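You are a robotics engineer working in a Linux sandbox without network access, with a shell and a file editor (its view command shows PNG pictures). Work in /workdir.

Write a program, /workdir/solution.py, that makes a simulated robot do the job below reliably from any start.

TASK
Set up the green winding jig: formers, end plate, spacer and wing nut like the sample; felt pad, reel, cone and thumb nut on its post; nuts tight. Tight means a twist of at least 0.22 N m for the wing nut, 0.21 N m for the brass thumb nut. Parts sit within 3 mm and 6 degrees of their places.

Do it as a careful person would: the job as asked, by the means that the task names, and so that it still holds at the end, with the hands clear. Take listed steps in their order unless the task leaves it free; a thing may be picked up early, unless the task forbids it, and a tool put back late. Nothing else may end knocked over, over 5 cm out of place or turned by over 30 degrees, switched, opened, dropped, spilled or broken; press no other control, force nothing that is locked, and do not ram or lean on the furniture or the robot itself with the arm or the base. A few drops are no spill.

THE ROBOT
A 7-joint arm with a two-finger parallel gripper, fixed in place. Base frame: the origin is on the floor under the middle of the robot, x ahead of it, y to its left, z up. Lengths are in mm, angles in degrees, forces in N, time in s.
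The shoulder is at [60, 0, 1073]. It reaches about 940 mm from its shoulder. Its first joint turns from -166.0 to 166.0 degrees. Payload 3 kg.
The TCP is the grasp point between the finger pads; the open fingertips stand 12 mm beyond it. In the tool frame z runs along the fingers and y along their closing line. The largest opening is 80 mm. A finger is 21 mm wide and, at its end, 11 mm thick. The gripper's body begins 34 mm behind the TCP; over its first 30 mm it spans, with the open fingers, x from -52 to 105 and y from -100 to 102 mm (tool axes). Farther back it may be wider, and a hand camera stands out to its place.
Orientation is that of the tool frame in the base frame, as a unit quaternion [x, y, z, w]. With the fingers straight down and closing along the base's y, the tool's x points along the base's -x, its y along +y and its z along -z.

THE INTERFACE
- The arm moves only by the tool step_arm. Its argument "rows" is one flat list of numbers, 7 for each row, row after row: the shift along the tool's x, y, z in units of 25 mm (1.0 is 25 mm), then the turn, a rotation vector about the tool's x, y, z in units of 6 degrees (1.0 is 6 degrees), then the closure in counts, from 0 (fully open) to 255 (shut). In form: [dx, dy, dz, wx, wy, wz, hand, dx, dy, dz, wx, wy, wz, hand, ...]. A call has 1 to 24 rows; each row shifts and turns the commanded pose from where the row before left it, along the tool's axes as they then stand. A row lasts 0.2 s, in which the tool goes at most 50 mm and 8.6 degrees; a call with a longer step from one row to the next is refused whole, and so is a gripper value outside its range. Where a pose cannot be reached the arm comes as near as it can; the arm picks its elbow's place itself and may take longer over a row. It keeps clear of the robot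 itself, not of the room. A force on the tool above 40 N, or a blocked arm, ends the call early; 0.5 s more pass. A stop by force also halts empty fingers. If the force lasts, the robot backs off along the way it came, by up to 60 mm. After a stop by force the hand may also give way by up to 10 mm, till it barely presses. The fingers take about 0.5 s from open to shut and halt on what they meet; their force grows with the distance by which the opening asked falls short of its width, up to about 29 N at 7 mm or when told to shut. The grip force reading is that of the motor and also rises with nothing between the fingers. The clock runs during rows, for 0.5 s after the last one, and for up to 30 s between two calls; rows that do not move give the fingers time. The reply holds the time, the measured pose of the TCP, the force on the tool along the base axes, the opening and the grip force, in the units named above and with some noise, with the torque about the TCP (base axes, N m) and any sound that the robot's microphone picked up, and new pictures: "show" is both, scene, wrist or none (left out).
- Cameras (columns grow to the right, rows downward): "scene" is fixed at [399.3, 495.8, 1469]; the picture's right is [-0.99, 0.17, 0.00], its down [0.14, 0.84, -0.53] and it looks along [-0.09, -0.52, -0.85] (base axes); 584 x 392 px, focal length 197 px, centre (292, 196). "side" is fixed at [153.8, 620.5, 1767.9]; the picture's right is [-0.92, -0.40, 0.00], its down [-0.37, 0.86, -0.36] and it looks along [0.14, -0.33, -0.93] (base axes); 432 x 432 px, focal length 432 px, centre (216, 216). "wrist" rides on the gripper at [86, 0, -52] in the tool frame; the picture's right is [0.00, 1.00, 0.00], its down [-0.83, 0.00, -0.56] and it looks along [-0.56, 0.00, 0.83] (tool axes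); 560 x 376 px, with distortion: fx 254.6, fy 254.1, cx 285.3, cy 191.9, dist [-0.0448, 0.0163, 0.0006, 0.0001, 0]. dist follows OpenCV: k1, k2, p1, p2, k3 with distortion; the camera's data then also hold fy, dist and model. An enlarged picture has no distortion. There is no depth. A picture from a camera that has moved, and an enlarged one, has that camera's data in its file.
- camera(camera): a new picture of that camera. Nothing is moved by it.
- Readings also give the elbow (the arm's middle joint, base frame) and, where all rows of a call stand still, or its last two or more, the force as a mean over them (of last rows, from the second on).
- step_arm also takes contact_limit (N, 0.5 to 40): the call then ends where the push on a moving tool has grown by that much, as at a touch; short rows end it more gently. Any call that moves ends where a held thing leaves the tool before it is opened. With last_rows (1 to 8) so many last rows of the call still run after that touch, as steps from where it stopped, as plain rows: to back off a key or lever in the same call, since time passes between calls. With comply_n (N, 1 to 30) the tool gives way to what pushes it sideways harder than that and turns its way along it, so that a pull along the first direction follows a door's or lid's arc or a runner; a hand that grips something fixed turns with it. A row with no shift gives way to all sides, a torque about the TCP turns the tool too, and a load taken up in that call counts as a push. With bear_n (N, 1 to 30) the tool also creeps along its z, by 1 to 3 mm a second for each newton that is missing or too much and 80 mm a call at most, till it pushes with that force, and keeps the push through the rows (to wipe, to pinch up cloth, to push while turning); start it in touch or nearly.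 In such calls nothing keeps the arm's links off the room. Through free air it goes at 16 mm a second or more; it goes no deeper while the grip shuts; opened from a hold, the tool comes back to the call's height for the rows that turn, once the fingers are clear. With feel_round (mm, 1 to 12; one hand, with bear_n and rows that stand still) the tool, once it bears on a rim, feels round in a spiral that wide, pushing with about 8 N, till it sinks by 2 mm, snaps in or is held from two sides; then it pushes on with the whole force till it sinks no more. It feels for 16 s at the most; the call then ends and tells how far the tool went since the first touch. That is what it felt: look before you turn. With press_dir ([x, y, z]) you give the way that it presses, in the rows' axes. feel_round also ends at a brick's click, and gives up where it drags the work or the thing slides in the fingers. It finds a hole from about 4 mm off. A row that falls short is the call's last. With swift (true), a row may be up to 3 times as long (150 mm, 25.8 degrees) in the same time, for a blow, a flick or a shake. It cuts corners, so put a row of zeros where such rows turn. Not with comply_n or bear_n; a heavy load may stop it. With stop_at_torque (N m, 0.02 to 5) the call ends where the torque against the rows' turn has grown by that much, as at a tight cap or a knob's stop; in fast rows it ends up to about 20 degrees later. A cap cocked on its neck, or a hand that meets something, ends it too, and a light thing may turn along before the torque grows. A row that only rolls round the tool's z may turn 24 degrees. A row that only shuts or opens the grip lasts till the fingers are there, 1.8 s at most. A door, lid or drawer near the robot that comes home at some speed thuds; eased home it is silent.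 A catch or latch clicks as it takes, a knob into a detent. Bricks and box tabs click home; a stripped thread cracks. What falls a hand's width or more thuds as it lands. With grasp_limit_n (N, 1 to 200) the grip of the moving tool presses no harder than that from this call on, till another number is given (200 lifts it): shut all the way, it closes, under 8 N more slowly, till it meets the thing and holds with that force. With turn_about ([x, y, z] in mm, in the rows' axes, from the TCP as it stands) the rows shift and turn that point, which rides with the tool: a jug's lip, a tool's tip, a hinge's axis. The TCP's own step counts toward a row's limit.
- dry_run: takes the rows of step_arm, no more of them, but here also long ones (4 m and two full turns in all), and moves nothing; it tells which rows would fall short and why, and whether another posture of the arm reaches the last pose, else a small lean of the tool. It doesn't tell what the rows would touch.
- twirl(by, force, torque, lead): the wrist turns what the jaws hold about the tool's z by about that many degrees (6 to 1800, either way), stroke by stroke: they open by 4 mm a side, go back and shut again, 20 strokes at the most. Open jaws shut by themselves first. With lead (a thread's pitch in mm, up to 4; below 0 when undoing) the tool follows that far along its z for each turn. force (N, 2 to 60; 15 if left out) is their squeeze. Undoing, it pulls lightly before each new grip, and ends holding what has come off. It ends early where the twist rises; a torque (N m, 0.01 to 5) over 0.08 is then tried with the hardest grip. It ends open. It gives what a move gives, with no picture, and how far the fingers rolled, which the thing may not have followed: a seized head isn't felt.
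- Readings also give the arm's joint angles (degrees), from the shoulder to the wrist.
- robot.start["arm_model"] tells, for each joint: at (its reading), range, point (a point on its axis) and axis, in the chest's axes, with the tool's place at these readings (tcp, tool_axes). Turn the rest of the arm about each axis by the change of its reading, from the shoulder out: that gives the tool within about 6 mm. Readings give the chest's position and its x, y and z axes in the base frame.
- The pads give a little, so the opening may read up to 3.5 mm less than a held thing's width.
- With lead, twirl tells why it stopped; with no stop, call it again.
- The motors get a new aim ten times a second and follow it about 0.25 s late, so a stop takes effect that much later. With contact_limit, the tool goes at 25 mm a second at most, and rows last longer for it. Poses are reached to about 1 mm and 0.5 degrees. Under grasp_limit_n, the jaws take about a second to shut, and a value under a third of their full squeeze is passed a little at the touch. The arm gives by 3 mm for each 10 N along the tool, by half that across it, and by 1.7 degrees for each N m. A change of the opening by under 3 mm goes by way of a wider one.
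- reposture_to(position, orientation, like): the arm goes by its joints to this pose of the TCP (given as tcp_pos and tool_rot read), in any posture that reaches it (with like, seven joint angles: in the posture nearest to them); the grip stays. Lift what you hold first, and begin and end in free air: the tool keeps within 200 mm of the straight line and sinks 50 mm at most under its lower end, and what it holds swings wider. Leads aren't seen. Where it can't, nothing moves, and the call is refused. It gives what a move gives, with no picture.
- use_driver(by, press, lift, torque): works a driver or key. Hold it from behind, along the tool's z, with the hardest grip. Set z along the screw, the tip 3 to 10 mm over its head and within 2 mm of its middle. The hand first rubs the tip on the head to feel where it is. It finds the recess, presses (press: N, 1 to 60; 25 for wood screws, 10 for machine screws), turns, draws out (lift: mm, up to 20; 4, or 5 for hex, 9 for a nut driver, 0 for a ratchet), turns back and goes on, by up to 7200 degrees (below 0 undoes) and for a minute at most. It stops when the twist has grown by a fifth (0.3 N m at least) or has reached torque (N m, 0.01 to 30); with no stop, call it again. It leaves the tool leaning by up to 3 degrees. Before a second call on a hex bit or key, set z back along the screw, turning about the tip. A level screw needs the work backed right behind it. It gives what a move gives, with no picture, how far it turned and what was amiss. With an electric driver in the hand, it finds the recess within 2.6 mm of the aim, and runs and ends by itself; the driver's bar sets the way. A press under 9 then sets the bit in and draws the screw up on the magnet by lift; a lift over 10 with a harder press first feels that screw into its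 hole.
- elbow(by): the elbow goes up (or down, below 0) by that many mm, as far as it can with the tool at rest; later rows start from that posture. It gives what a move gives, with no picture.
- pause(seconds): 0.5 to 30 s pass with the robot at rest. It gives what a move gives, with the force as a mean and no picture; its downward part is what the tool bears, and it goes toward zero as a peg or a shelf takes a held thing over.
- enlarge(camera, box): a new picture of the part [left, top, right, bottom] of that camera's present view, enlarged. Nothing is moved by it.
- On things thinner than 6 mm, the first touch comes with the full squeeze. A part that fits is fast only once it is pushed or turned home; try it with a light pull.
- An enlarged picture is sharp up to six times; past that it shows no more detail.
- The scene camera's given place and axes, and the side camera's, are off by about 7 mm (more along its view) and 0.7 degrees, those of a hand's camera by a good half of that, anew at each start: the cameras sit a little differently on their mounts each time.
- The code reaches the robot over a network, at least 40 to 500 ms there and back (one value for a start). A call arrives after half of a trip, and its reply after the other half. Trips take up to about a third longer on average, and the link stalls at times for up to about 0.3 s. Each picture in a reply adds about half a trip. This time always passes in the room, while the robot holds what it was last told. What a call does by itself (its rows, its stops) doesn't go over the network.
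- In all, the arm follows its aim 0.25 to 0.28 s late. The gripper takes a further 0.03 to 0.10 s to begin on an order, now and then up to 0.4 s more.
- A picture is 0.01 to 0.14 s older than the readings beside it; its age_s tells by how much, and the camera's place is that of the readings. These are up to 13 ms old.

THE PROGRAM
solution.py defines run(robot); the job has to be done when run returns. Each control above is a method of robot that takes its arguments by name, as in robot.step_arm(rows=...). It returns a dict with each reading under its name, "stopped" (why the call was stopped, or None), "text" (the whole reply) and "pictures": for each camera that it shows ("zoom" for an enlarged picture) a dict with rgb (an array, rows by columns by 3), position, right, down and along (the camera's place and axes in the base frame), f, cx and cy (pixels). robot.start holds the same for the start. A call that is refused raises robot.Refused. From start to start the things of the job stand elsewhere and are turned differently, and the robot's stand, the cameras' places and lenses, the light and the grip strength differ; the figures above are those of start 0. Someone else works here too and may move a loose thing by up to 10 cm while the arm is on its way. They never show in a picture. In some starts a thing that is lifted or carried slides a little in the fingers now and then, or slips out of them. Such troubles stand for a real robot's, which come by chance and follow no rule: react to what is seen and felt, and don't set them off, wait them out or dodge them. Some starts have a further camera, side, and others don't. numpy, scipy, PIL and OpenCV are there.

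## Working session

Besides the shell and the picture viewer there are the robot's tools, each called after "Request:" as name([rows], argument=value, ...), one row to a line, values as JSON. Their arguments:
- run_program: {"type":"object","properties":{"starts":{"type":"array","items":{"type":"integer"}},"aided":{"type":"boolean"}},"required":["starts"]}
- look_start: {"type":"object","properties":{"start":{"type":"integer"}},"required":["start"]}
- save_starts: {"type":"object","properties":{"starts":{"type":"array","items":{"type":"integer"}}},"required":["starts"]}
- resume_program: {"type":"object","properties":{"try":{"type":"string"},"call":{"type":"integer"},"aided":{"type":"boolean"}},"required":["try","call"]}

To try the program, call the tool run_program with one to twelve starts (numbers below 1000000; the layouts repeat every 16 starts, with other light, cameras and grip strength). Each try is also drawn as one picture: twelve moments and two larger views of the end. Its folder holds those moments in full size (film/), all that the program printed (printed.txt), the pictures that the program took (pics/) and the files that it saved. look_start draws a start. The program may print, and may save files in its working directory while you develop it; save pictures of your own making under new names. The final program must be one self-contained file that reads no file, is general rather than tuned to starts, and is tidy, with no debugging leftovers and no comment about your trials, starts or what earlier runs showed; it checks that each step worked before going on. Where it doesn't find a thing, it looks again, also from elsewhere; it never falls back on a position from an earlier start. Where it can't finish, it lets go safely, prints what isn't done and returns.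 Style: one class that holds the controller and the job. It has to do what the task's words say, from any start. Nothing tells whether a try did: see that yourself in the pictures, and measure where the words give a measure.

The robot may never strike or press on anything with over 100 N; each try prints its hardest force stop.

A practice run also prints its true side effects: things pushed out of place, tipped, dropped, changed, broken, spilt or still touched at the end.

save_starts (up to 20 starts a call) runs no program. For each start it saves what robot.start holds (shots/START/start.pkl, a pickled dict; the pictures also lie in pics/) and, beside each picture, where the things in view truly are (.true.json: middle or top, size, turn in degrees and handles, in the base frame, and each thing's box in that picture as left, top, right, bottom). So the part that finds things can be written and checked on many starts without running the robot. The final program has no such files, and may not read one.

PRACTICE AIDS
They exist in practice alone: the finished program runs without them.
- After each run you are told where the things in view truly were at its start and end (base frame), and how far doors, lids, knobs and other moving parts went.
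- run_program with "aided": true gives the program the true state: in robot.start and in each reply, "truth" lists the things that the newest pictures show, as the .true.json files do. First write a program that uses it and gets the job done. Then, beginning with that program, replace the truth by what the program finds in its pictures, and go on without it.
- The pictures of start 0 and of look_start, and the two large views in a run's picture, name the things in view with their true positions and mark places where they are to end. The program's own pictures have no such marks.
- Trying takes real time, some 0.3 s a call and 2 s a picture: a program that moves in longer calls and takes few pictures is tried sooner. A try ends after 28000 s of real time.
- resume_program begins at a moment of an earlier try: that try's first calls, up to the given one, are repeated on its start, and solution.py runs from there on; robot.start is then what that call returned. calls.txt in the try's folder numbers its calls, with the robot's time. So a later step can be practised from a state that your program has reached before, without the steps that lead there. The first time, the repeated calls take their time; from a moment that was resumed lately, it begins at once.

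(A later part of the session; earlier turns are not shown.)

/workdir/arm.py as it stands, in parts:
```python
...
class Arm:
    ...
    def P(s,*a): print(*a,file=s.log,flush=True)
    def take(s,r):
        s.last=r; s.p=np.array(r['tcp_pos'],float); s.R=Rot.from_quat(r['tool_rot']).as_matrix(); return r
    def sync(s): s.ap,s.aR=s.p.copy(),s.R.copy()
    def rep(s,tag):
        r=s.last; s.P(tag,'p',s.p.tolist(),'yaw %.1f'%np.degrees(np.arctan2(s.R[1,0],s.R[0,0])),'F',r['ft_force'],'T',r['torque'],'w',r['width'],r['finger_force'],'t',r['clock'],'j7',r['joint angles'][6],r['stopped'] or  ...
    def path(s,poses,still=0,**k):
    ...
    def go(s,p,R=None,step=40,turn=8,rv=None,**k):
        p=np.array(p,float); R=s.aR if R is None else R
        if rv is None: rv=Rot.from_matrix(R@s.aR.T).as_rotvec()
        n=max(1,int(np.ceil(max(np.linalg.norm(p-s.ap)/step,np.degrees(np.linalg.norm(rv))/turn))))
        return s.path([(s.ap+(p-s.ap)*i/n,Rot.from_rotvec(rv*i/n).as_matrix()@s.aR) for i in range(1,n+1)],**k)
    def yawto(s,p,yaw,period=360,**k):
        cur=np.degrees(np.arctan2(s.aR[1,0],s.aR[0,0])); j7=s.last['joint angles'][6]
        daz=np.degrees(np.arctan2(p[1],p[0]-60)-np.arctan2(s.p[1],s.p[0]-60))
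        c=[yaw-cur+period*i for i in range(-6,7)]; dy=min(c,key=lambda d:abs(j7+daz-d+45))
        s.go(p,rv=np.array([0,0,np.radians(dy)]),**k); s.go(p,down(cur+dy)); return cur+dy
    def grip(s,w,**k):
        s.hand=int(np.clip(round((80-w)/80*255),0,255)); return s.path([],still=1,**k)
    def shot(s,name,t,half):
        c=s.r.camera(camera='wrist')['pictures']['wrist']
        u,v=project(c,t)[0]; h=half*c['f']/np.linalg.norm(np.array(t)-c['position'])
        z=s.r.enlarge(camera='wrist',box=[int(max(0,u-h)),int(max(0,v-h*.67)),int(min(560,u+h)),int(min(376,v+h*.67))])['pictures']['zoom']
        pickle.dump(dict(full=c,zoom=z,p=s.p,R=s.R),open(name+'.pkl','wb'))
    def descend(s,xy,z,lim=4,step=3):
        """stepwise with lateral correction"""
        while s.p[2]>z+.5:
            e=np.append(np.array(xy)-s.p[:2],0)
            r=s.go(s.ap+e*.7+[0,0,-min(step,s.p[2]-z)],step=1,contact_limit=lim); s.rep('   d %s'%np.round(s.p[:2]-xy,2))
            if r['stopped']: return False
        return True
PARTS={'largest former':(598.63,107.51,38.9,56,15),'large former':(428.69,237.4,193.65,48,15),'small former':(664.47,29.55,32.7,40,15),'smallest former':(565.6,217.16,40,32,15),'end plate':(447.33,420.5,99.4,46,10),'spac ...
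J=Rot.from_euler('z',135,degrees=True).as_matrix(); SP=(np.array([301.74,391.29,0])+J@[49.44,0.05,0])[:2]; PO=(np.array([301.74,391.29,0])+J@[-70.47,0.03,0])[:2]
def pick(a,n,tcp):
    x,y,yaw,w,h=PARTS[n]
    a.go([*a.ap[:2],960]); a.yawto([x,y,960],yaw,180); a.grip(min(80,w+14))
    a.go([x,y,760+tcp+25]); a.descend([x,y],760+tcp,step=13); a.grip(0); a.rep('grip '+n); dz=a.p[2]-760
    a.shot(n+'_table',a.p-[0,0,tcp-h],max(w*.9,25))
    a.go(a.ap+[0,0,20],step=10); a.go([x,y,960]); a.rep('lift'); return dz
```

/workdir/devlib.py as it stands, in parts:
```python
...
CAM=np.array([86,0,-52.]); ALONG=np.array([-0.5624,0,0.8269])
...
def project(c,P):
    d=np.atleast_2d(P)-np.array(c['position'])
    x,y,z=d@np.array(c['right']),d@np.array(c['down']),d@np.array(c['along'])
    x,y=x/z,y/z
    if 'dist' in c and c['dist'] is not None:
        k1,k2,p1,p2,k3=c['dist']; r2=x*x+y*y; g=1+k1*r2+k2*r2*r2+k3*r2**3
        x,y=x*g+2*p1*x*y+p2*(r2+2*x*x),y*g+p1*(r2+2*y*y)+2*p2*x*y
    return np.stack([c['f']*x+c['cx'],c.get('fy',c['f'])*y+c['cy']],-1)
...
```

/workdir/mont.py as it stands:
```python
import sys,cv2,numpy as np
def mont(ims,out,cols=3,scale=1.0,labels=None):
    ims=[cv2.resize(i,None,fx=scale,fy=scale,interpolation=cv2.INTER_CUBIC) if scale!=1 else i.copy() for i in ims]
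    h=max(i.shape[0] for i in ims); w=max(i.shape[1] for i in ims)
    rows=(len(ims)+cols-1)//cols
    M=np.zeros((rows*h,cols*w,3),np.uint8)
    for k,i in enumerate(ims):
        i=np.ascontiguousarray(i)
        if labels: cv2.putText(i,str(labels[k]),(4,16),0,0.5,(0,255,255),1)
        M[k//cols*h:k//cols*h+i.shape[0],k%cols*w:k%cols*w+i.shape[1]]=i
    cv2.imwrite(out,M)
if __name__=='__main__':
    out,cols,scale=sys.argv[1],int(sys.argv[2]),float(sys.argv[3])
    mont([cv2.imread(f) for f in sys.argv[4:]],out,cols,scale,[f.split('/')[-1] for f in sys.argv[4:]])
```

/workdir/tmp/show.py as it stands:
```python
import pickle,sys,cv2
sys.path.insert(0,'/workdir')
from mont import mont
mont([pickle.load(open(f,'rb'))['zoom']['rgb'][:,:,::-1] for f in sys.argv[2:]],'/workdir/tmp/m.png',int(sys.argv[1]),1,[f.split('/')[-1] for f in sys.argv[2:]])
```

```bash
cd /workdir; cut -c1-150 runs/018_start29/log.txt
```

```text
start p [351.9, 341.7, 857.9] yaw -122.3 F [-0.6, -0.7, -0.6] T [0.02, -0.02, 0.05] w 40.3 0.1 t 417.6 j7 -2.5  
grip [102.0] p [356.9, 339.0, 856.4] yaw -20.0 F [-0.4, -3.3, 1.0] T [-0.13, -0.03, 0.01] w 28.8 20.2 t 423.3 j7 -102.1  
6 [102.0] [1.6 3.1 0.1] p [356.5, 339.0, 856.4] yaw -22.4 F [0.3, -3.5, -0.1] T [-0.05, 0.0, 0.11] w 28.5 19.8 t 424.0 j7 -99.8  
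6 [102.0] [ 0.4  3.6 -0.1] p [356.8, 338.5, 856.5] yaw -25.7 F [-1.2, -3.4, 0.1] T [0.02, -0.07, 0.06] w 28.4 20.5 t 424.8 j7 -97.4  
6 [102.0] [-0.6  4.3  0.2] p [356.6, 338.4, 856.6] yaw -28.9 F [-2.6, -3.5, -0.2] T [-0.01, 0.01, 0.02] w 28.4 19.7 t 425.6 j7 -94.2  
6 [102.0] [ 1.1  4.3 -0.5] p [356.9, 337.9, 856.6] yaw -31.6 F [-1.3, -4.2, 0.5] T [-0.02, -0.02, 0.12] w 28.2 19.9 t 426.4 j7 -91.2  
6 [100.0] [ 0.7  1.4 -0.9] p [357.1, 337.6, 856.4] yaw -34.6 F [-0.2, -1.5, 0.9] T [-0.1, 0.02, 0.21] w 28.3 20.3 t 427.1 j7 -89.0  
6 [98.0] [ 2.3  4.5 -1.8] p [356.9, 337.4, 856.4] yaw -37.4 F [-0.9, -5.0, 1.8] T [0.05, -0.05, 0.26] w 28.2 20.4 t 427.9 j7 -86.3  
6 [96.0] [4.  3.3 0.1] p [356.4, 337.5, 856.8] yaw -40.4 F [0.9, -5.1, -0.1] T [0.02, 0.03, 0.26] w 28.3 20.4 t 428.7 j7 -83.4  
6 [94.0] [2.6 2.3 1.4] p [356.0, 337.4, 856.8] yaw -43.2 F [0.3, -3.5, -1.4] T [-0.05, 0.03, 0.23] w 28.2 19.9 t 429.4 j7 -80.7  
6 [94.0] [ 1.   0.8 -0.1] p [355.5, 337.1, 856.3] yaw -46.3 F [0.1, -1.3, 0.1] T [-0.01, 0.02, 0.27] w 28.4 19.9 t 430.2 j7 -77.3  
6 [94.0] [-0.2  0.7  0.5] p [355.2, 337.0, 856.3] yaw -49.7 F [-0.7, -0.3, -0.5] T [0.01, -0.02, 0.21] w 28.4 19.9 t 431.0 j7 -74.0  
6 [94.0] [-0.1  1.4  0.2] p [354.9, 337.0, 856.3] yaw -52.5 F [-1.2, -0.8, -0.2] T [0.02, -0.02, 0.16] w 28.5 20.3 t 431.8 j7 -71.3  
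6 [93.0] [-0.1  0.4 -0.4] p [354.8, 336.7, 856.3] yaw -55.5 F [-0.4, -0.2, 0.4] T [-0.01, -0.02, 0.19] w 28.6 19.4 t 432.7 j7 -68.4  
6 [93.0] [-0.2  0.9 -0.2] p [354.9, 336.4, 856.5] yaw -58.9 F [-0.9, -0.3, 0.2] T [-0.02, 0.01, 0.11] w 28.6 20.6 t 433.5 j7 -65.4  
6 [93.0] [-0.3  1.   0.6] p [354.7, 336.2, 856.6] yaw -61.7 F [-1.0, -0.2, -0.6] T [0.07, -0.03, 0.05] w 28.9 20.2 t 435.0 j7 -62.6  
6 [93.0] [0.2 0.5 1.3] p [354.4, 336.3, 856.7] yaw -64.7 F [-0.4, -0.4, -1.3] T [0.01, -0.04, 0.05] w 28.8 20.1 t 435.8 j7 -59.6  
6 [93.0] [-0.2  0.4  1.4] p [354.0, 336.3, 856.7] yaw -68.1 F [-0.4, 0.0, -1.4] T [0.03, -0.04, 0.03] w 28.1 19.5 t 436.6 j7 -56.3  
6 [93.0] [1.  1.3 0. ] p [353.8, 336.1, 856.9] yaw -70.7 F [-0.9, -1.4, 0.0] T [-0.09, 0.0, 0.14] w 28.1 19.7 t 437.3 j7 -53.7  
6 [93.0] [ 0.4  0.3 -0.1] p [353.6, 336.1, 856.9] yaw -73.4 F [-0.2, -0.5, 0.1] T [0.01, 0.0, 0.32] w 28.1 20.4 t 438.1 j7 -51.5  
6 [92.0] [ 0.1  1.4 -0.3] p [353.5, 335.4, 856.8] yaw -76.6 F [-1.3, -0.4, 0.3] T [-0.01, -0.04, 0.26] w 28.3 19.5 t 438.9 j7 -48.3  
6 [92.0] [-0.5  1.2  0. ] p [353.2, 335.4, 857.0] yaw -79.3 F [-1.3, 0.3, 0.0] T [-0.06, -0.04, 0.26] w 28.4 19.7 t 439.7 j7 -45.6  
grip [92.0] p [346.6, 342.6, 856.6] yaw -19.9 F [-0.8, 0.5, -0.5] T [0.02, -0.01, 0.08] w 28.5 19.7 t 446.1 j7 -101.5  
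-6 [92.0] [0.9 3.1 0.7] p [346.5, 343.0, 856.7] yaw -22.4 F [-0.3, -3.2, -0.7] T [0.0, 0.02, 0.18] w 28.9 20.3 t 446.9 j7 -99.1  
-6 [92.0] [-0.   1.1  1.9] p [347.1, 343.0, 856.8] yaw -25.7 F [-0.5, -1.0, -1.9] T [0.01, 0.09, 0.06] w 28.9 20.0 t 447.6 j7 -96.2  
-6 [92.0] [ 0.2  2.3 -0.2] p [346.8, 343.6, 856.8] yaw -28.6 F [-0.9, -2.1, 0.2] T [0.02, -0.01, 0.16] w 28.9 20.2 t 448.4 j7 -93.4  
-6 [92.0] [-3.2  3.  -0.4] p [346.7, 344.1, 857.0] yaw -31.8 F [-4.3, -0.9, 0.4] T [-0.01, 0.08, 0.02] w 28.9 19.9 t 449.2 j7 -89.7  
-6 [92.0] [-0.1  2.7  0.6] p [347.4, 344.1, 856.9] yaw -34.8 F [-1.6, -2.2, -0.6] T [0.07, 0.03, 0.05] w 28.7 20.1 t 450.0 j7 -87.0  
-6 [92.0] [0.2 0.6 0.3] p [347.4, 344.4, 857.1] yaw -37.7 F [-0.2, -0.6, -0.3] T [0.07, 0.02, 0.06] w 28.6 19.8 t 450.7 j7 -84.2  
-6 [92.0] [1.3 1.  0.8] p [347.3, 344.8, 857.1] yaw -40.9 F [0.3, -1.6, -0.8] T [-0.17, 0.06, 0.0] w 28.1 19.7 t 451.5 j7 -81.2  
-6 [92.0] [-2.1  2.5 -0.4] p [347.2, 345.3, 857.2] yaw -43.4 F [-3.2, -0.4, 0.4] T [-0.03, -0.02, 0.17] w 28.0 20.1 t 452.3 j7 -78.7  
-6 [92.0] [-1.1  2.3  0.4] p [347.0, 346.0, 857.5] yaw -46.2 F [-2.4, -0.8, -0.4] T [0.03, -0.01, 0.33] w 28.4 20.1 t 453.1 j7 -76.1  
-6 [91.0] [-4.1  1.6  0. ] p [347.0, 346.6, 857.3] yaw -49.2 F [-3.9, 2.1, 0.0] T [-0.01, 0.01, 0.29] w 28.1 20.2 t 453.9 j7 -73.1  
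-6 [91.0] [-8.6  2.6 -0. ] p [346.9, 347.5, 857.4] yaw -52.2 F [-7.3, 5.2, 0.1] T [0.02, 0.03, 0.27] w 28.5 20.0 t 454.6 j7 -70.3  
-6 [91.0] [-8.3  0.4  2.1] p [347.0, 348.3, 857.4] yaw -55.2 F [-5.1, 6.6, -2.0] T [-0.03, 0.23, 0.23] w 28.5 20.2 t 455.4 j7 -67.1  
-6 [91.0] [-8.4  2.7  0.6] p [346.9, 349.0, 857.5] yaw -58.2 F [-6.7, 5.7, -0.5] T [0.01, 0.06, 0.33] w 28.6 19.6 t 456.3 j7 -64.2  
-6 [91.0] [-12.    2.9   1.4] p [347.2, 350.3, 857.3] yaw -61.7 F [-8.3, 9.2, -1.3] T [0.07, 0.03, 0.11] w 28.2 19.6 t 457.1 j7 -60.5  
-6 [90.0] [-14.2   0.3   0.8] p [347.5, 350.9, 857.6] yaw -64.1 F [-6.5, 12.6, -0.6] T [0.05, 0.05, 0.19] w 28.3 20.0 t 457.9 j7 -58.6  
-6 [90.0] [-15.7   0.7   2.6] p [347.7, 351.8, 857.4] yaw -67.0 F [-6.8, 14.2, -2.5] T [0.03, 0.18, 0.19] w 27.5 19.8 t 458.6 j7 -55.4  
-6 [90.0] [-11.    1.1  -0.1] p [349.0, 350.5, 857.7] yaw -71.0 F [-4.6, 10.1, 0.2] T [0.1, -0.01, -0.09] w 28.2 20.0 t 459.4 j7 -51.8  
-6 [90.0] [-9.1  0.9  1.1] p [349.5, 350.0, 857.6] yaw -73.7 F [-3.4, 8.5, -1.0] T [0.12, -0.03, 0.01] w 28.1 20.0 t 460.2 j7 -49.3  
-6 [90.0] [-8.8 -0.4  1.2] p [350.2, 349.3, 857.8] yaw -76.6 F [-1.7, 8.7, -1.1] T [0.09, 0.08, 0.1] w 28.1 19.5 t 461.0 j7 -46.9  
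-6 [90.0] [-5.8  0.7  0.7] p [350.6, 348.8, 857.8] yaw -79.4 F [-1.8, 5.6, -0.7] T [0.02, 0.05, 0.18] w 28.2 20.1 t 461.9 j7 -43.8  
```

```bash
cd /workdir; tail -1 runs/018_start29/calls.txt; cat > solution.py <<'E'
import sys; sys.path.insert(0,'/workdir')
from arm import *
def run(robot):
    a=Arm(robot); seat=52
    a.go([*a.ap[:2],960])
    robot.reposture_to(position=[470,200,1000],orientation=[0,1,0,0],like=[20,-10,0,130,0,50,20]); a.take(robot.pause(seconds=.5)); a.sync()
    for n,tcp in (('largest former',15.5),('large former',15.5),('small former',15.5),('smallest former',15.5),('end plate',13.5),('spacer',17)):
        dz=pick(a,n,tcp); h=PARTS[n][4]
        if a.last['width']<5: return
        a.yawto([*SP,960],225,180); a.go([*SP,910+dz+4])
        end=max(760+seat+dz,910-31)
        ok=a.descend(SP,end,step=6)
        for t in range(3):
            if ok or a.p[2]<end+1.5: break
            r=a.path([],still=4,bear_n=8,feel_round=3); a.rep('feel'); a.P(r['text'].split('\n')[-1])
            ok=a.descend(a.p[:2],end,step=10)
        r=a.grip(PARTS[n][3]+12); a.rep('release'); a.P(r['text'].split('\n')[-2:])
        a.go([*a.ap[:2],960]); seat+=h
    dz=pick(a,'wing',13.5)
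    a.yawto([*SP,960],225,180); a.go([*SP,910+dz+4]); a.shot('wing_hand',a.p-[0,0,dz-8],25)
    a.descend(SP,900+dz)
    a.shot('wing_on',a.p-[0,0,dz-8],25)
E
true
```

```text
372 464.5 s step_arm
```

Request:
resume_program(try="018_start29", call=372, aided=true)

```text
start 29: the program ran to its end; ended at 661 s after 112 calls; force stops 0; side effects: none; picture: runs/019_start29/film.png
truly, at the start (base frame, mm): largest former middle [599.0, 107.0, 767.0], turned -51.0 degrees; large former middle [429.0, 237.0, 767.0], turned 104.0 degrees; small former middle [665.0, 29.0, 767.0], turned -58.0 degrees; smallest former middle [566.0, 217.0, 767.0], turned -50.0 degrees; end plate middle [448.0, 420.0, 765.0], turned 9.0 degrees; aluminium spacer middle [315.0, 256.0, 768.0], turned 38.0 degrees; red felt pad middle [652.0, 199.0, 764.0], turned -45.0 degrees; copper reel middle [556.0, 334.0, 782.0], turned -138.0 degrees; black cone middle [350.0, 527.0, 768.0], turned 57.0 degrees; wing nut middle [522.0, 148.0, 768.0], turned 157.0 degrees; brass thumb nut middle [91.0, 525.0, 767.0], turned 105.0 degrees
truly, at the end (base frame, mm): largest former middle [267.0, 426.0, 820.0], turned -45.0 degrees; large former middle [267.0, 426.0, 834.0], turned 135.0 degrees; small former middle [267.0, 426.0, 849.0], turned -45.0 degrees; smallest former middle [268.0, 426.0, 864.0], turned -45.0 degrees; end plate middle [381.0, 492.0, 765.0], turned 13.0 degrees; aluminium spacer middle [315.0, 256.0, 768.0], turned 38.0 degrees; copper reel middle [352.0, 341.0, 810.0], turned -133.0 degrees; black cone middle [352.0, 341.0, 834.0], turned 58.0 degrees; wing nut middle [522.0, 148.0, 768.0], turned 157.0 degrees; brass thumb nut middle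 [352.0, 341.0, 849.0], turned 91.0 degrees; plastic tub middle [608.0, 523.0, 803.0], turned 135.0 degrees; parts tray middle [424.0, 636.0, 772.0], turned 135.0 degrees; cone holder middle [191.0, 502.0, 768.0], turned 45.0 degrees; sample former set middle [159.0, 605.0, 823.0], turned -45.0 degrees; rewound fan stator middle [813.0, 389.0, 837.0], turned -155.0 degrees; rewound fan bottom cover middle [813.0, 389.0, 778.0], turned -155.0 degrees
```

```bash
cd /workdir; cut -c1-170 runs/019_start29/log.txt | grep -v "^   d.*[0-9] *$" | grep -v "^\[\|^stopped\|^chest"; tail -8 runs/019_start29/log.txt; tail -3 runs/019_start29/calls.txt; python3 tmp/show.py 3 runs/019_start29/wing*.pkl
```

```text
grip largest former p [598.6, 107.0, 775.5] yaw -141.2 F [0.9, -0.5, 0.7] T [0.0, 0.01, -0.05] w 55.3 19.9 t 483.3 j7 -29.4  
lift p [598.7, 107.6, 961.0] yaw -141.1 F [0.3, 0.5, -1.5] T [0.0, 0.01, 0.01] w 55.3 19.7 t 486.1 j7 -28.0  
   d [0.75 0.49] p [267.5, 426.7, 923.2] yaw -135.0 F [-0.2, 0.1, -0.2] T [-0.03, -0.01, -0.01] w 55.3 20.1 t 494.9 j7 19.4 stopped in row 5: the force on the tool change
feel p [267.2, 425.7, 875.7] yaw -135.0 F [0.7, -0.1, 1.0] T [-0.01, 0.0, 0.0] w 55.3 19.8 t 500.0 j7 23.9 stopped in row 4: it sank and bears again, or is held from two 
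release p [267.2, 425.8, 875.7] yaw -135.0 F [-0.4, -0.8, -0.1] T [0.0, 0.01, -0.02] w 67.8 0.0 t 501.0 j7 23.9  
   d [ 0.91 -0.3 ] p [429.6, 237.1, 774.7] yaw -166.4 F [0.0, -0.5, 0.7] T [0.01, 0.0, -0.01] w 62.3 0.0 t 516.6 j7 27.3 stopped in row 13: the force on the tool changed 
grip large former p [429.6, 237.0, 774.7] yaw -166.4 F [0.2, 0.8, 0.0] T [0.03, -0.02, 0.01] w 47.4 20.2 t 518.1 j7 27.3  
lift p [427.8, 237.5, 960.0] yaw -166.4 F [0.9, 0.4, -0.9] T [0.0, -0.01, 0.0] w 47.4 19.6 t 520.9 j7 17.0  
   d [ 0.45 -0.21] p [267.2, 426.0, 884.1] yaw -135.1 F [0.9, -0.6, 0.1] T [-0.02, 0.01, 0.02] w 47.1 20.1 t 539.8 j7 23.7 stopped in row 4: the force on the tool changed
feel p [267.8, 425.6, 875.6] yaw -135.0 F [-0.5, -0.2, 0.2] T [-0.06, -0.01, 0.01] w 47.1 19.7 t 545.8 j7 24.9 stopped in row 4: it sank and bears again, or is held from 
release p [267.8, 425.5, 875.6] yaw -135.0 F [-0.5, -0.4, 0.0] T [-0.03, 0.01, 0.0] w 60.4 0.0 t 546.7 j7 24.9  
grip small former p [665.5, 29.7, 775.8] yaw -147.5 F [0.1, 0.1, 1.3] T [0.01, 0.0, 0.03] w 38.9 20.0 t 564.7 j7 -31.0  
lift p [665.2, 29.8, 959.5] yaw -147.5 F [-0.8, 0.1, -1.1] T [-0.01, -0.03, 0.03] w 38.9 20.4 t 567.5 j7 -30.3  
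   d [ 0.65 -0.01] p [267.4, 426.2, 893.2] yaw -135.2 F [1.1, 1.3, -0.6] T [0.02, -0.03, 0.01] w 39.2 19.6 t 586.1 j7 22.9 stopped in row 3: the force on the tool changed
feel p [267.7, 426.0, 875.6] yaw -134.7 F [-0.2, 0.2, 0.4] T [0.01, -0.01, -0.01] w 39.2 19.8 t 593.6 j7 25.1 stopped in row 4: it sank and bears again, or is held from t
release p [267.7, 426.0, 875.6] yaw -134.7 F [-0.1, -0.2, 0.4] T [0.0, -0.02, -0.01] w 52.1 0.1 t 594.5 j7 25.1  
grip smallest former p [566.2, 216.9, 775.4] yaw -139.9 F [-0.4, 0.4, -1.2] T [0.0, -0.01, 0.0] w 31.2 19.8 t 611.3 j7 -11.0  
lift p [566.6, 215.6, 958.8] yaw -139.9 F [-1.0, 0.1, -1.5] T [0.03, 0.01, -0.03] w 31.2 19.8 t 614.0 j7 -15.5  
   d [-0.15 -0.41] p [266.6, 425.8, 893.7] yaw -135.0 F [2.0, -1.2, 0.6] T [-0.01, -0.04, 0.0] w 31.2 20.0 t 631.8 j7 23.1 stopped in row 7: the force on the tool changed
feel p [267.7, 426.0, 875.7] yaw -134.7 F [1.1, 1.1, 0.7] T [-0.02, 0.01, -0.01] w 31.2 19.9 t 640.6 j7 25.0 stopped in row 4: it sank and bears again, or is held from tw
release p [267.9, 426.0, 875.5] yaw -134.7 F [0.7, 0.4, -0.2] T [-0.03, 0.01, 0.03] w 44.1 0.0 t 642.0 j7 25.0  
grip end plate p [447.9, 420.5, 773.5] yaw -80.8 F [0.1, 0.3, -0.7] T [0.01, 0.0, 0.0] w 0.0 15.7 t 657.8 j7 -37.4  
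lift p [446.9, 421.3, 960.8] yaw -80.8 F [0.1, -0.2, 0.3] T [-0.01, 0.02, -0.03] w 0.0 15.5 t 660.6 j7 -46.4  
stopped in row 4: it sank and bears again, or is held from two sides; the commanded pose is now the measured one
release p [267.9, 426.0, 875.5] yaw -134.7 F [0.7, 0.4, -0.2] T [-0.03, 0.01, 0.03] w 44.1 0.0 t 642.0 j7 25.0  
['chest position: [-0.1, -0.0, 1072.9]', 'chest axes: [[1.0, 0.0, 0.0], [0.0, 1.0, 0.0], [0.0, 0.0, 1.0]]']
   d [0.47 0.2 ] p [447.8, 420.7, 784.7] yaw -80.8 F [0.6, -0.6, 0.0] T [-0.03, 0.0, -0.01] w 60.0 0.0 t 652.7 j7 -37.9  
   d [0.47 0.1 ] p [447.8, 420.6, 775.1] yaw -80.8 F [0.8, 0.8, 0.6] T [-0.02, -0.03, 0.01] w 60.0 0.0 t 655.7 j7 -37.5  
   d [0.67 0.  ] p [448.0, 420.5, 773.6] yaw -80.8 F [-0.7, 0.1, -0.4] T [-0.03, -0.02, 0.0] w 60.0 0.1 t 656.7 j7 -37.4  
grip end plate p [447.9, 420.5, 773.5] yaw -80.8 F [0.1, 0.3, -0.7] T [0.01, 0.0, 0.0] w 0.0 15.7 t 657.8 j7 -37.4  
lift p [446.9, 421.3, 960.8] yaw -80.8 F [0.1, -0.2, 0.3] T [-0.01, 0.02, -0.03] w 0.0 15.5 t 660.6 j7 -46.4  
482 658.0 s enlarge
483 659.0 s step_arm
484 660.6 s step_armTraceback (most recent call last):
  File "/workdir/tmp/show.py", line 4, in <module>
    mont([pickle.load(open(f,'rb'))['zoom']['rgb'][:,:,::-1] for f in sys.argv[2:]],'/workdir/tmp/m.png',int(sys.argv[1]),1,[f.split('/')[-1] for f in sys.argv[2:]])
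                      ~~~~^^^^^^^^
FileNotFoundError: [Errno 2] No such file or directory: 'runs/019_start29/wing*.pkl'
```

View /workdir/tmp/m.png

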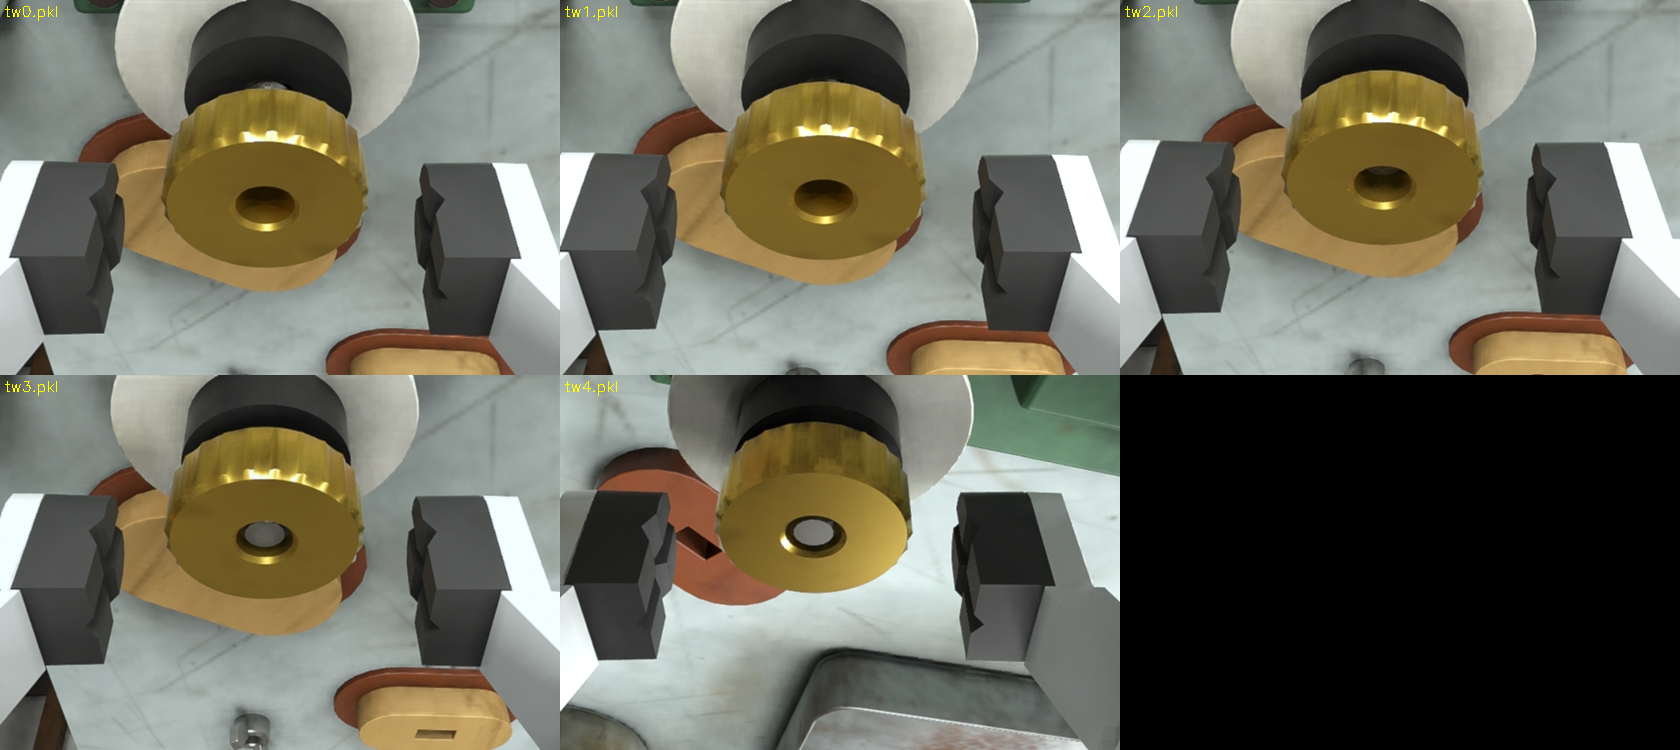

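```bash
cd /workdir; python3 - <<'E'
s=open('solution.py').read()
s=s.replace("seat=52","seat=112; PARTS['end plate']=(381,492,103,46,10)").replace("('largest former',15.5),('large former',15.5),('small former',15.5),('smallest former',15.5),","")
s=s.replace("    robot.reposture_to","    #")
open('solution.py','w').write(s)
E
```

```text
(no output)
```

Request:
resume_program(try="019_start29", call=484, aided=true)

```text
start 29: the program ran to its end; ended at 661 s after 12 calls; force stops 2, the hardest at 40 N; side effects: none; picture: runs/020_start29/film.png
truly, at the start (base frame, mm): largest former middle [599.0, 107.0, 767.0], turned -51.0 degrees; large former middle [429.0, 237.0, 767.0], turned 104.0 degrees; small former middle [665.0, 29.0, 767.0], turned -58.0 degrees; smallest former middle [566.0, 217.0, 767.0], turned -50.0 degrees; end plate middle [448.0, 420.0, 765.0], turned 9.0 degrees; aluminium spacer middle [315.0, 256.0, 768.0], turned 38.0 degrees; red felt pad middle [652.0, 199.0, 764.0], turned -45.0 degrees; copper reel middle [556.0, 334.0, 782.0], turned -138.0 degrees; black cone middle [350.0, 527.0, 768.0], turned 57.0 degrees; wing nut middle [522.0, 148.0, 768.0], turned 157.0 degrees; brass thumb nut middle [91.0, 525.0, 767.0], turned 105.0 degrees
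truly, at the end (base frame, mm): largest former middle [268.0, 426.0, 820.0], turned -45.0 degrees; large former middle [268.0, 426.0, 835.0], turned 135.0 degrees; small former middle [268.0, 426.0, 849.0], turned -45.0 degrees; smallest former middle [566.0, 217.0, 767.0], turned -50.0 degrees; end plate middle [448.0, 420.0, 765.0], turned 9.0 degrees; aluminium spacer middle [315.0, 256.0, 768.0], turned 38.0 degrees; copper reel middle [352.0, 341.0, 810.0], turned -133.0 degrees; black cone middle [352.0, 341.0, 834.0], turned 58.0 degrees; wing nut middle [522.0, 148.0, 768.0], turned 157.0 degrees; brass thumb nut middle [352.0, 341.0, 849.0], turned 91.0 degrees; parts tray middle [424.0, 636.0, 772.0], turned 135.0 degrees; cone holder middle [191.0, 502.0, 768.0], turned 45.0 degrees; plastic tub middle [608.0, 523.0, 803.0], turned 135.0 degrees; sample former set middle [159.0, 605.0, 823.0], turned -45.0 degrees; slot insulating paper middle [574.0, 769.0, 760.0]; leather wallet middle [665.0, 718.0, 774.0], turned 121.0 degrees
```

```bash
cd /workdir; cut -c1-170 runs/020_start29/log.txt | grep -v "^   d.*[0-9] *$" | grep -v "^\[\|^stopped\|^chest"; tail -8 runs/020_start29/log.txt; tail -3 runs/020_start29/calls.txt; python3 tmp/show.py 3 runs/020_start29/wing*.pkl
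```

```text
   d [0.1 0.9] p [381.1, 492.9, 821.7] yaw -76.9 F [0.7, -1.0, 1.9] T [-0.1, 0.15, 0.04] w 60.0 0.0 t 657.5 j7 -33.2 stopped in row 3: the force on the tool changed by as
grip end plate p [381.2, 492.9, 821.7] yaw -77.1 F [0.0, -0.7, 1.5] T [-0.06, 0.16, 0.03] w 0.0 15.4 t 658.5 j7 -33.1  
lift p [379.8, 491.5, 959.0] yaw -77.1 F [0.3, 0.5, -1.1] T [0.0, 0.04, 0.03] w 0.0 15.4 t 660.9 j7 -39.3  
   d [0.1 0.9] p [381.1, 492.9, 821.7] yaw -76.9 F [0.7, -1.0, 1.9] T [-0.1, 0.15, 0.04] w 60.0 0.0 t 657.5 j7 -33.2 stopped in row 3: the force on the tool changed by as much as was asked; the commanded pose now lies on the row's line, as far along as the tool got 
grip end plate p [381.2, 492.9, 821.7] yaw -77.1 F [0.0, -0.7, 1.5] T [-0.06, 0.16, 0.03] w 0.0 15.4 t 658.5 j7 -33.1  
lift p [379.8, 491.5, 959.0] yaw -77.1 F [0.3, 0.5, -1.1] T [0.0, 0.04, 0.03] w 0.0 15.4 t 660.9 j7 -39.3  
494 658.7 s enlarge
495 659.7 s step_arm
496 660.9 s step_armTraceback (most recent call last):
  File "/workdir/tmp/show.py", line 4, in <module>
    mont([pickle.load(open(f,'rb'))['zoom']['rgb'][:,:,::-1] for f in sys.argv[2:]],'/workdir/tmp/m.png',int(sys.argv[1]),1,[f.split('/')[-1] for f in sys.argv[2:]])
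                      ~~~~^^^^^^^^
FileNotFoundError: [Errno 2] No such file or directory: 'runs/020_start29/wing*.pkl'
```

View /workdir/tmp/m.png

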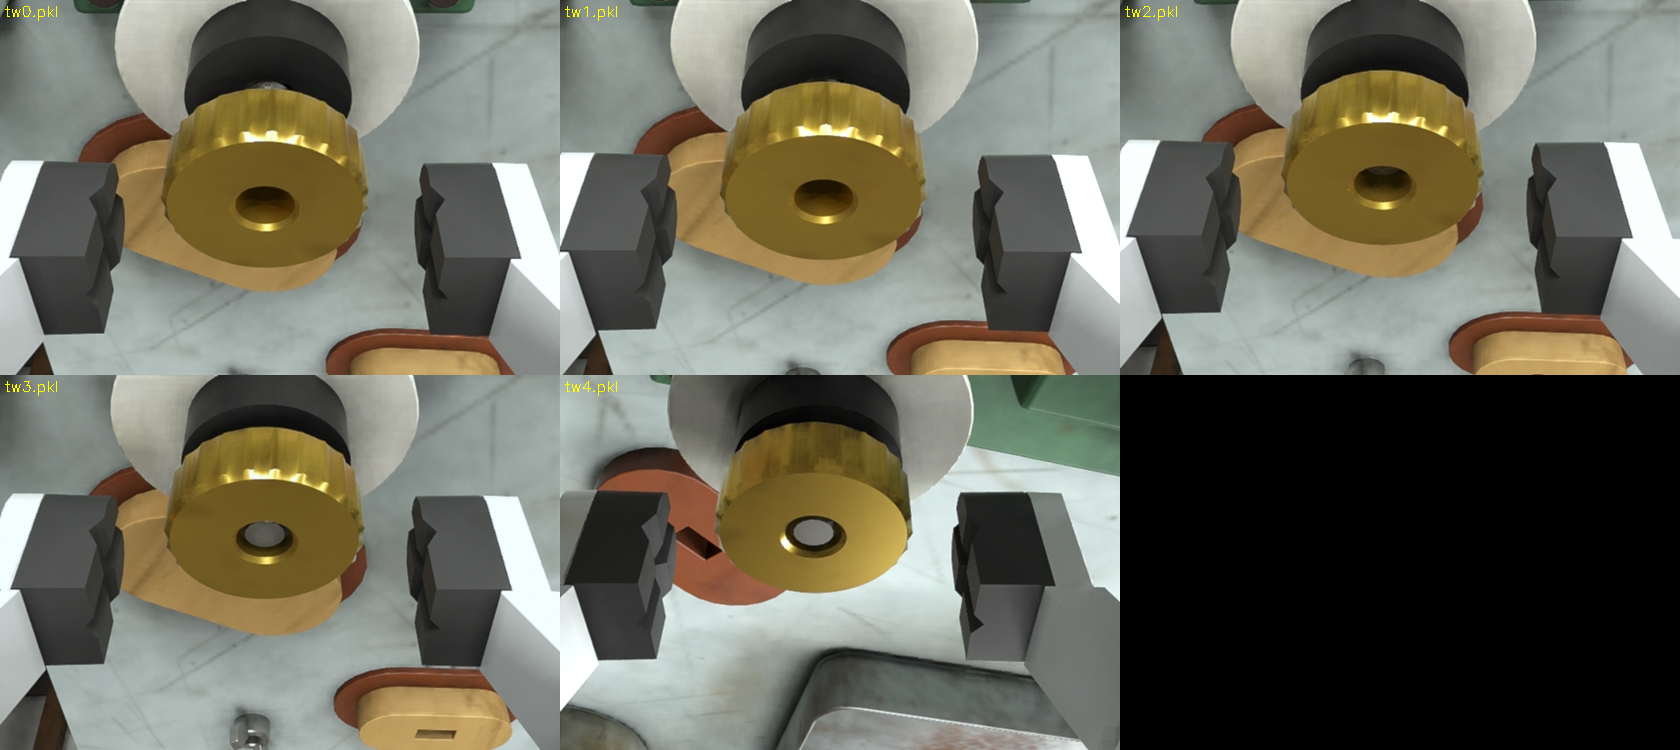

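```bash
cd /workdir; cat > tmp/a.py <<'E'
import pickle,json,glob,numpy as np,cv2,sys
sys.path.insert(0,'/workdir')
from devlib import project
from mont import mont
st=pickle.load(open('shots/0/start.pkl','rb')); print({k:v for k,v in st['arm_model'].items()}); print(st.keys())
sizes={}
ims=[]
for k in range(16):
    st=pickle.load(open(f'shots/{k}/start.pkl','rb'))
    for f in glob.glob(f'shots/{k}/pics/*.true.json'):
        d=json.load(open(f))
        for t in (d if isinstance(d,list) else d['things']): sizes.setdefault(t['name'],set()).add(tuple(t['size']))
    g=np.mgrid[1000:-1000:-5,-300:1100:5]; P=np.stack([g[1],g[0],0*g[0]+772],-1).reshape(-1,3)
    c=st['pictures']['scene']; uv=project(c,P).reshape(400,280,2).astype(np.float32)
    ims.append(cv2.remap(c['rgb'][:,:,::-1].copy(),uv[...,0],uv[...,1],1)); print(k,st['tcp_pos'],c['position'],list(st['pictures']),st['pictures']['wrist']['f'],st['pictures']['wrist']['dist'])
print(sizes)
mont(ims,'tmp/m.png',6,1,list(range(16)))
E
python3 tmp/a.py
```

```text
{'at': [5.3, -25.42, 1.17, 138.32, 0.54, 67.11, 6.14], 'range': [[-164.0, 164.0], [-99.0, 99.0], [-164.0, 164.0], [6.0, 174.0], [-164.0, 164.0], [-33.0, 179.0], [-209.0, 119.0]], 'point': [[60.0, 0.0, 0.0], [60.0, 0.0, 0.0], [-75.1, -12.5, 285.4], [-1.1, -4.0, 320.8], [382.5, 38.1, 247.4], [382.5, 38.1, 247.4], [469.9, 47.5, 140.4]], 'axis': [[0.0, 0.0, 1.0], [-0.0924, 0.9957, 0.0], [-0.4275, -0.0397, 0.9032], [-0.1107, 0.9938, -0.0087], [0.9159, 0.0986, -0.3891], [-0.107, 0.9943, 0.0], [-0.0003, 0.0, -1.0]], 'slides': [False, False, False, False, False, False, False], 'tcp': [469.9, 47.5, 40.4], 'tool_axes': [[-1.0, 0.0, 0.0003], [0.0, 1.0, 0.0], [-0.0003, 0.0, -1.0]]}
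dict_keys(['stopped', 'text', 'clock', 'tcp_pos', 'tool_rot', 'ft_force', 'torque', 'width', 'finger_force', 'joint angles', 'elbow', 'chest position', 'chest axes', 'pictures', 'arm_model'])
0 [469.9, 47.6, 1113.4] [ 399.3  495.8 1469. ] ['scene', 'wrist', 'side'] 254.6 [-0.0448  0.0163  0.0006  0.0001  0.    ]
1 [387.3, 185.4, 1145.1] [ 224.2  647.1 1469.6] ['scene', 'wrist', 'side'] 254.6 [-0.0448  0.0163  0.0006  0.0001  0.    ]
2 [419.3, -190.4, 1095.8] [ 398.5  494.7 1470. ] ['scene', 'wrist', 'side'] 254.6 [-0.0448  0.0163  0.0006  0.0001  0.    ]
3 [432.4, 219.6, 1066.4] [  53.9 -493.9 1470.8] ['scene', 'wrist', 'side'] 254.6 [-0.0448  0.0163  0.0006  0.0001  0.    ]
4 [402.8, 273.4, 1151.8] [  54.   648.3 1469. ] ['scene', 'wrist', 'side'] 254.6 [-0.0448  0.0163  0.0006  0.0001  0.    ]
5 [442.6, -22.5, 1117.3] [ 225.1  647.3 1470.2] ['scene', 'wrist', 'side'] 254.6 [-0.0448  0.0163  0.0006  0.0001  0.    ]
6 [403.4, 269.8, 1073.3] [  56.6  648.4 1311.4] ['scene', 'wrist', 'side'] 254.6 [-0.0448  0.0163  0.0006  0.0001  0.    ]
7 [522.4, -113.4, 1165.0] [  59.3 -648.1 1463.8] ['scene', 'wrist', 'side'] 254.6 [-0.0448  0.0163  0.0006  0.0001  0.    ]
8 [479.4, 265.7, 1096.3] [ 220.6 -493.1 1311.6] ['scene', 'wrist', 'side'] 254.6 [-0.0448  0.0163  0.0006  0.0001  0.    ]
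9 [437.8, 295.5, 1067.8] [  56.2  499.8 1310.7] ['scene', 'wrist', 'side'] 254.6 [-0.0448  0.0163  0.0006  0.0001  0.    ]
10 [286.5, 433.5, 1166.7] [ 399.4  647.4 1468.2] ['scene', 'wrist', 'side'] 254.6 [-0.0448  0.0163  0.0006  0.0001  0.    ]
11 [37.3, 463.3, 1131.8] [ 396.1  499.6 1468.9] ['scene', 'wrist', 'side'] 254.6 [-0.0448  0.0163  0.0006  0.0001  0.    ]
12 [410.5, 258.6, 1142.4] [  54.   502.6 1469.3] ['scene', 'wrist', 'side'] 254.6 [-0.0448  0.0163  0.0006  0.0001  0.    ]
13 [318.3, 444.1, 1169.5] [  55.4  648.3 1310.2] ['scene', 'wrist', 'side'] 254.6 [-0.0448  0.0163  0.0006  0.0001  0.    ]
14 [159.5, -422.1, 1125.6] [ 220.1 -647.7 1468.1] ['scene', 'wrist', 'side'] 254.6 [-0.0448  0.0163  0.0006  0.0001  0.    ]
15 [412.7, -258.5, 1150.8] [ 404.   495.2 1474.6] ['scene', 'wrist', 'side'] 254.6 [-0.0448  0.0163  0.0006  0.0001  0.    ]
{'largest former': {(76.0, 116.0, 15.0)}, 'large former': {(68.0, 106.0, 15.0)}, 'small former': {(60.0, 96.0, 15.0)}, 'smallest former': {(52.0, 86.0, 15.0)}, 'end plate': {(46.0, 80.0, 10.0)}, 'aluminium spacer': {(22.0, 22.0, 16.0)}, 'red felt pad': {(44.0, 44.0, 8.0)}, 'copper reel': {(54.0, 54.0, 44.0)}, 'black cone': {(28.0, 28.0, 16.0)}, 'wing nut': {(37.0, 17.0, 17.0)}, 'brass thumb nut': {(30.0, 30.0, 14.0)}, 'oil can': {(186.0, 78.0, 186.0)}, 'cone holder': {(110.0, 36.0, 16.0)}, 'sample former set': {(84.0, 124.0, 127.0)}}
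```

View /workdir/tmp/m.png

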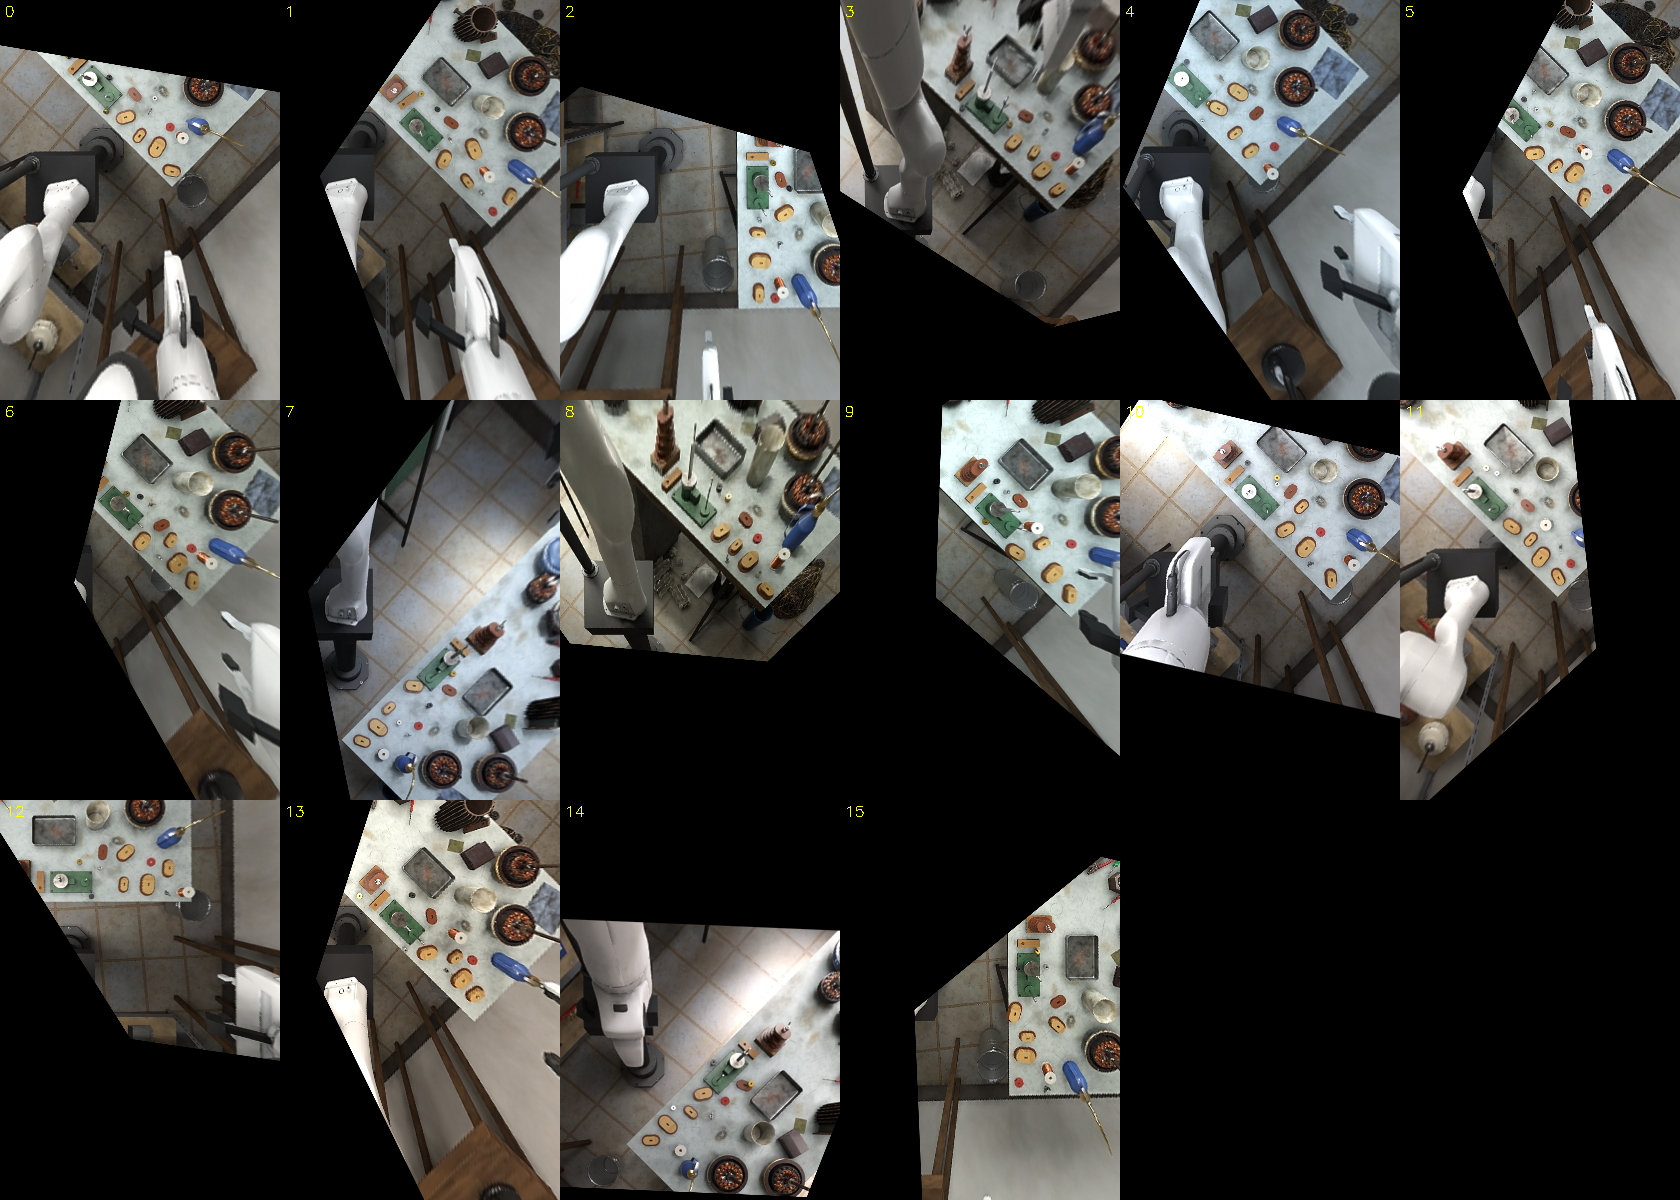

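```bash
cd /workdir; cat tmp/hand.py | head -40; cat > tmp/a.py <<'E'
import pickle,numpy as np,cv2,sys
sys.path.insert(0,'/workdir')
from devlib import *
from mont import mont
ims=[]
def box(x0,x1,y0,y1,z0,z1): return np.array([[x,y,z] for x in(x0,x1) for y in(y0,y1) for z in(z0,z1)],float)
for f,w in (('runs/013_start29/tw4.pkl',43.6),('runs/011_start29/thumb_hand.pkl',0),('runs/008_start13/wing_nut0.pkl',80)):
    s=pickle.load(open(f,'rb')); c=s['full']; im=cv2.resize(c['rgb'][:,:,::-1],None,fx=1.5,fy=1.5)
    Rc=np.column_stack([c['right'],c['down'],c['along']]); Rt=Rc@np.array([[0,-.8269,-.5624],[1,0,0],[0,-.5624,.8269]]).T; p=np.array(c['position'])-Rt@CAM
    for sg in(1,-1):
        for B in (box(-10.5,10.5,sg*w/2,sg*(w/2+11),-10,12),box(-10.5,10.5,sg*w/2,sg*(w/2+26),-34,-30),box(-24,24,-102,102,-34,-34)):
            uv=project(c,B@Rt.T+p)*1.5
            cv2.polylines(im,[cv2.convexHull(uv.astype(np.int32))],True,(255,0,255),1)
    ims.append(im)
mont(ims,'tmp/m.png',2)
E
python3 tmp/a.py
```

```text
import sys; sys.path.insert(0,'/workdir')
from fitlib import *
from devlib import down,project
from mont import mont
import json
ims=[]
B=[(-26,26,-102,102,-60,-34),(-32,32,-102,102,-100,-60),(-52,-34,-17,17,-84,-44),(67,105,-17,17,-72,-34),(-10.5,10.5,40,51,-10,12),(-10.5,10.5,-51,-40,-10,12),(-45,45,-45,45,-210,-104)]
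for n,yaw in (('071',315),('075',225)):
    c=json.load(open(f'runs/006_start13/pics/{n}_zoom.json')); im=cv2.resize(cv2.imread(f'runs/006_start13/pics/{n}_zoom.png'),None,fx=1.6,fy=1.6,interpolation=cv2.INTER_CUBIC)
    R=down(yaw); p=np.array([243.3,322.2,1099.6])+[float(a) for a in sys.argv[1:4]]
    for b in B:
        P=np.array([[b[i],b[2+j],b[4+k]] for i in(0,1) for j in(0,1) for k in(0,1)]); uv=(project(c,P@R.T+p)*1.6).astype(int)
        for i in range(8):
            for j in range(i):
                if bin(i^j).count('1')==1: cv2.line(im,tuple(uv[i]),tuple(uv[j]),(255,0,255),1)
    ims.append(im)
mont(ims,'tmp/m.png',2)
```

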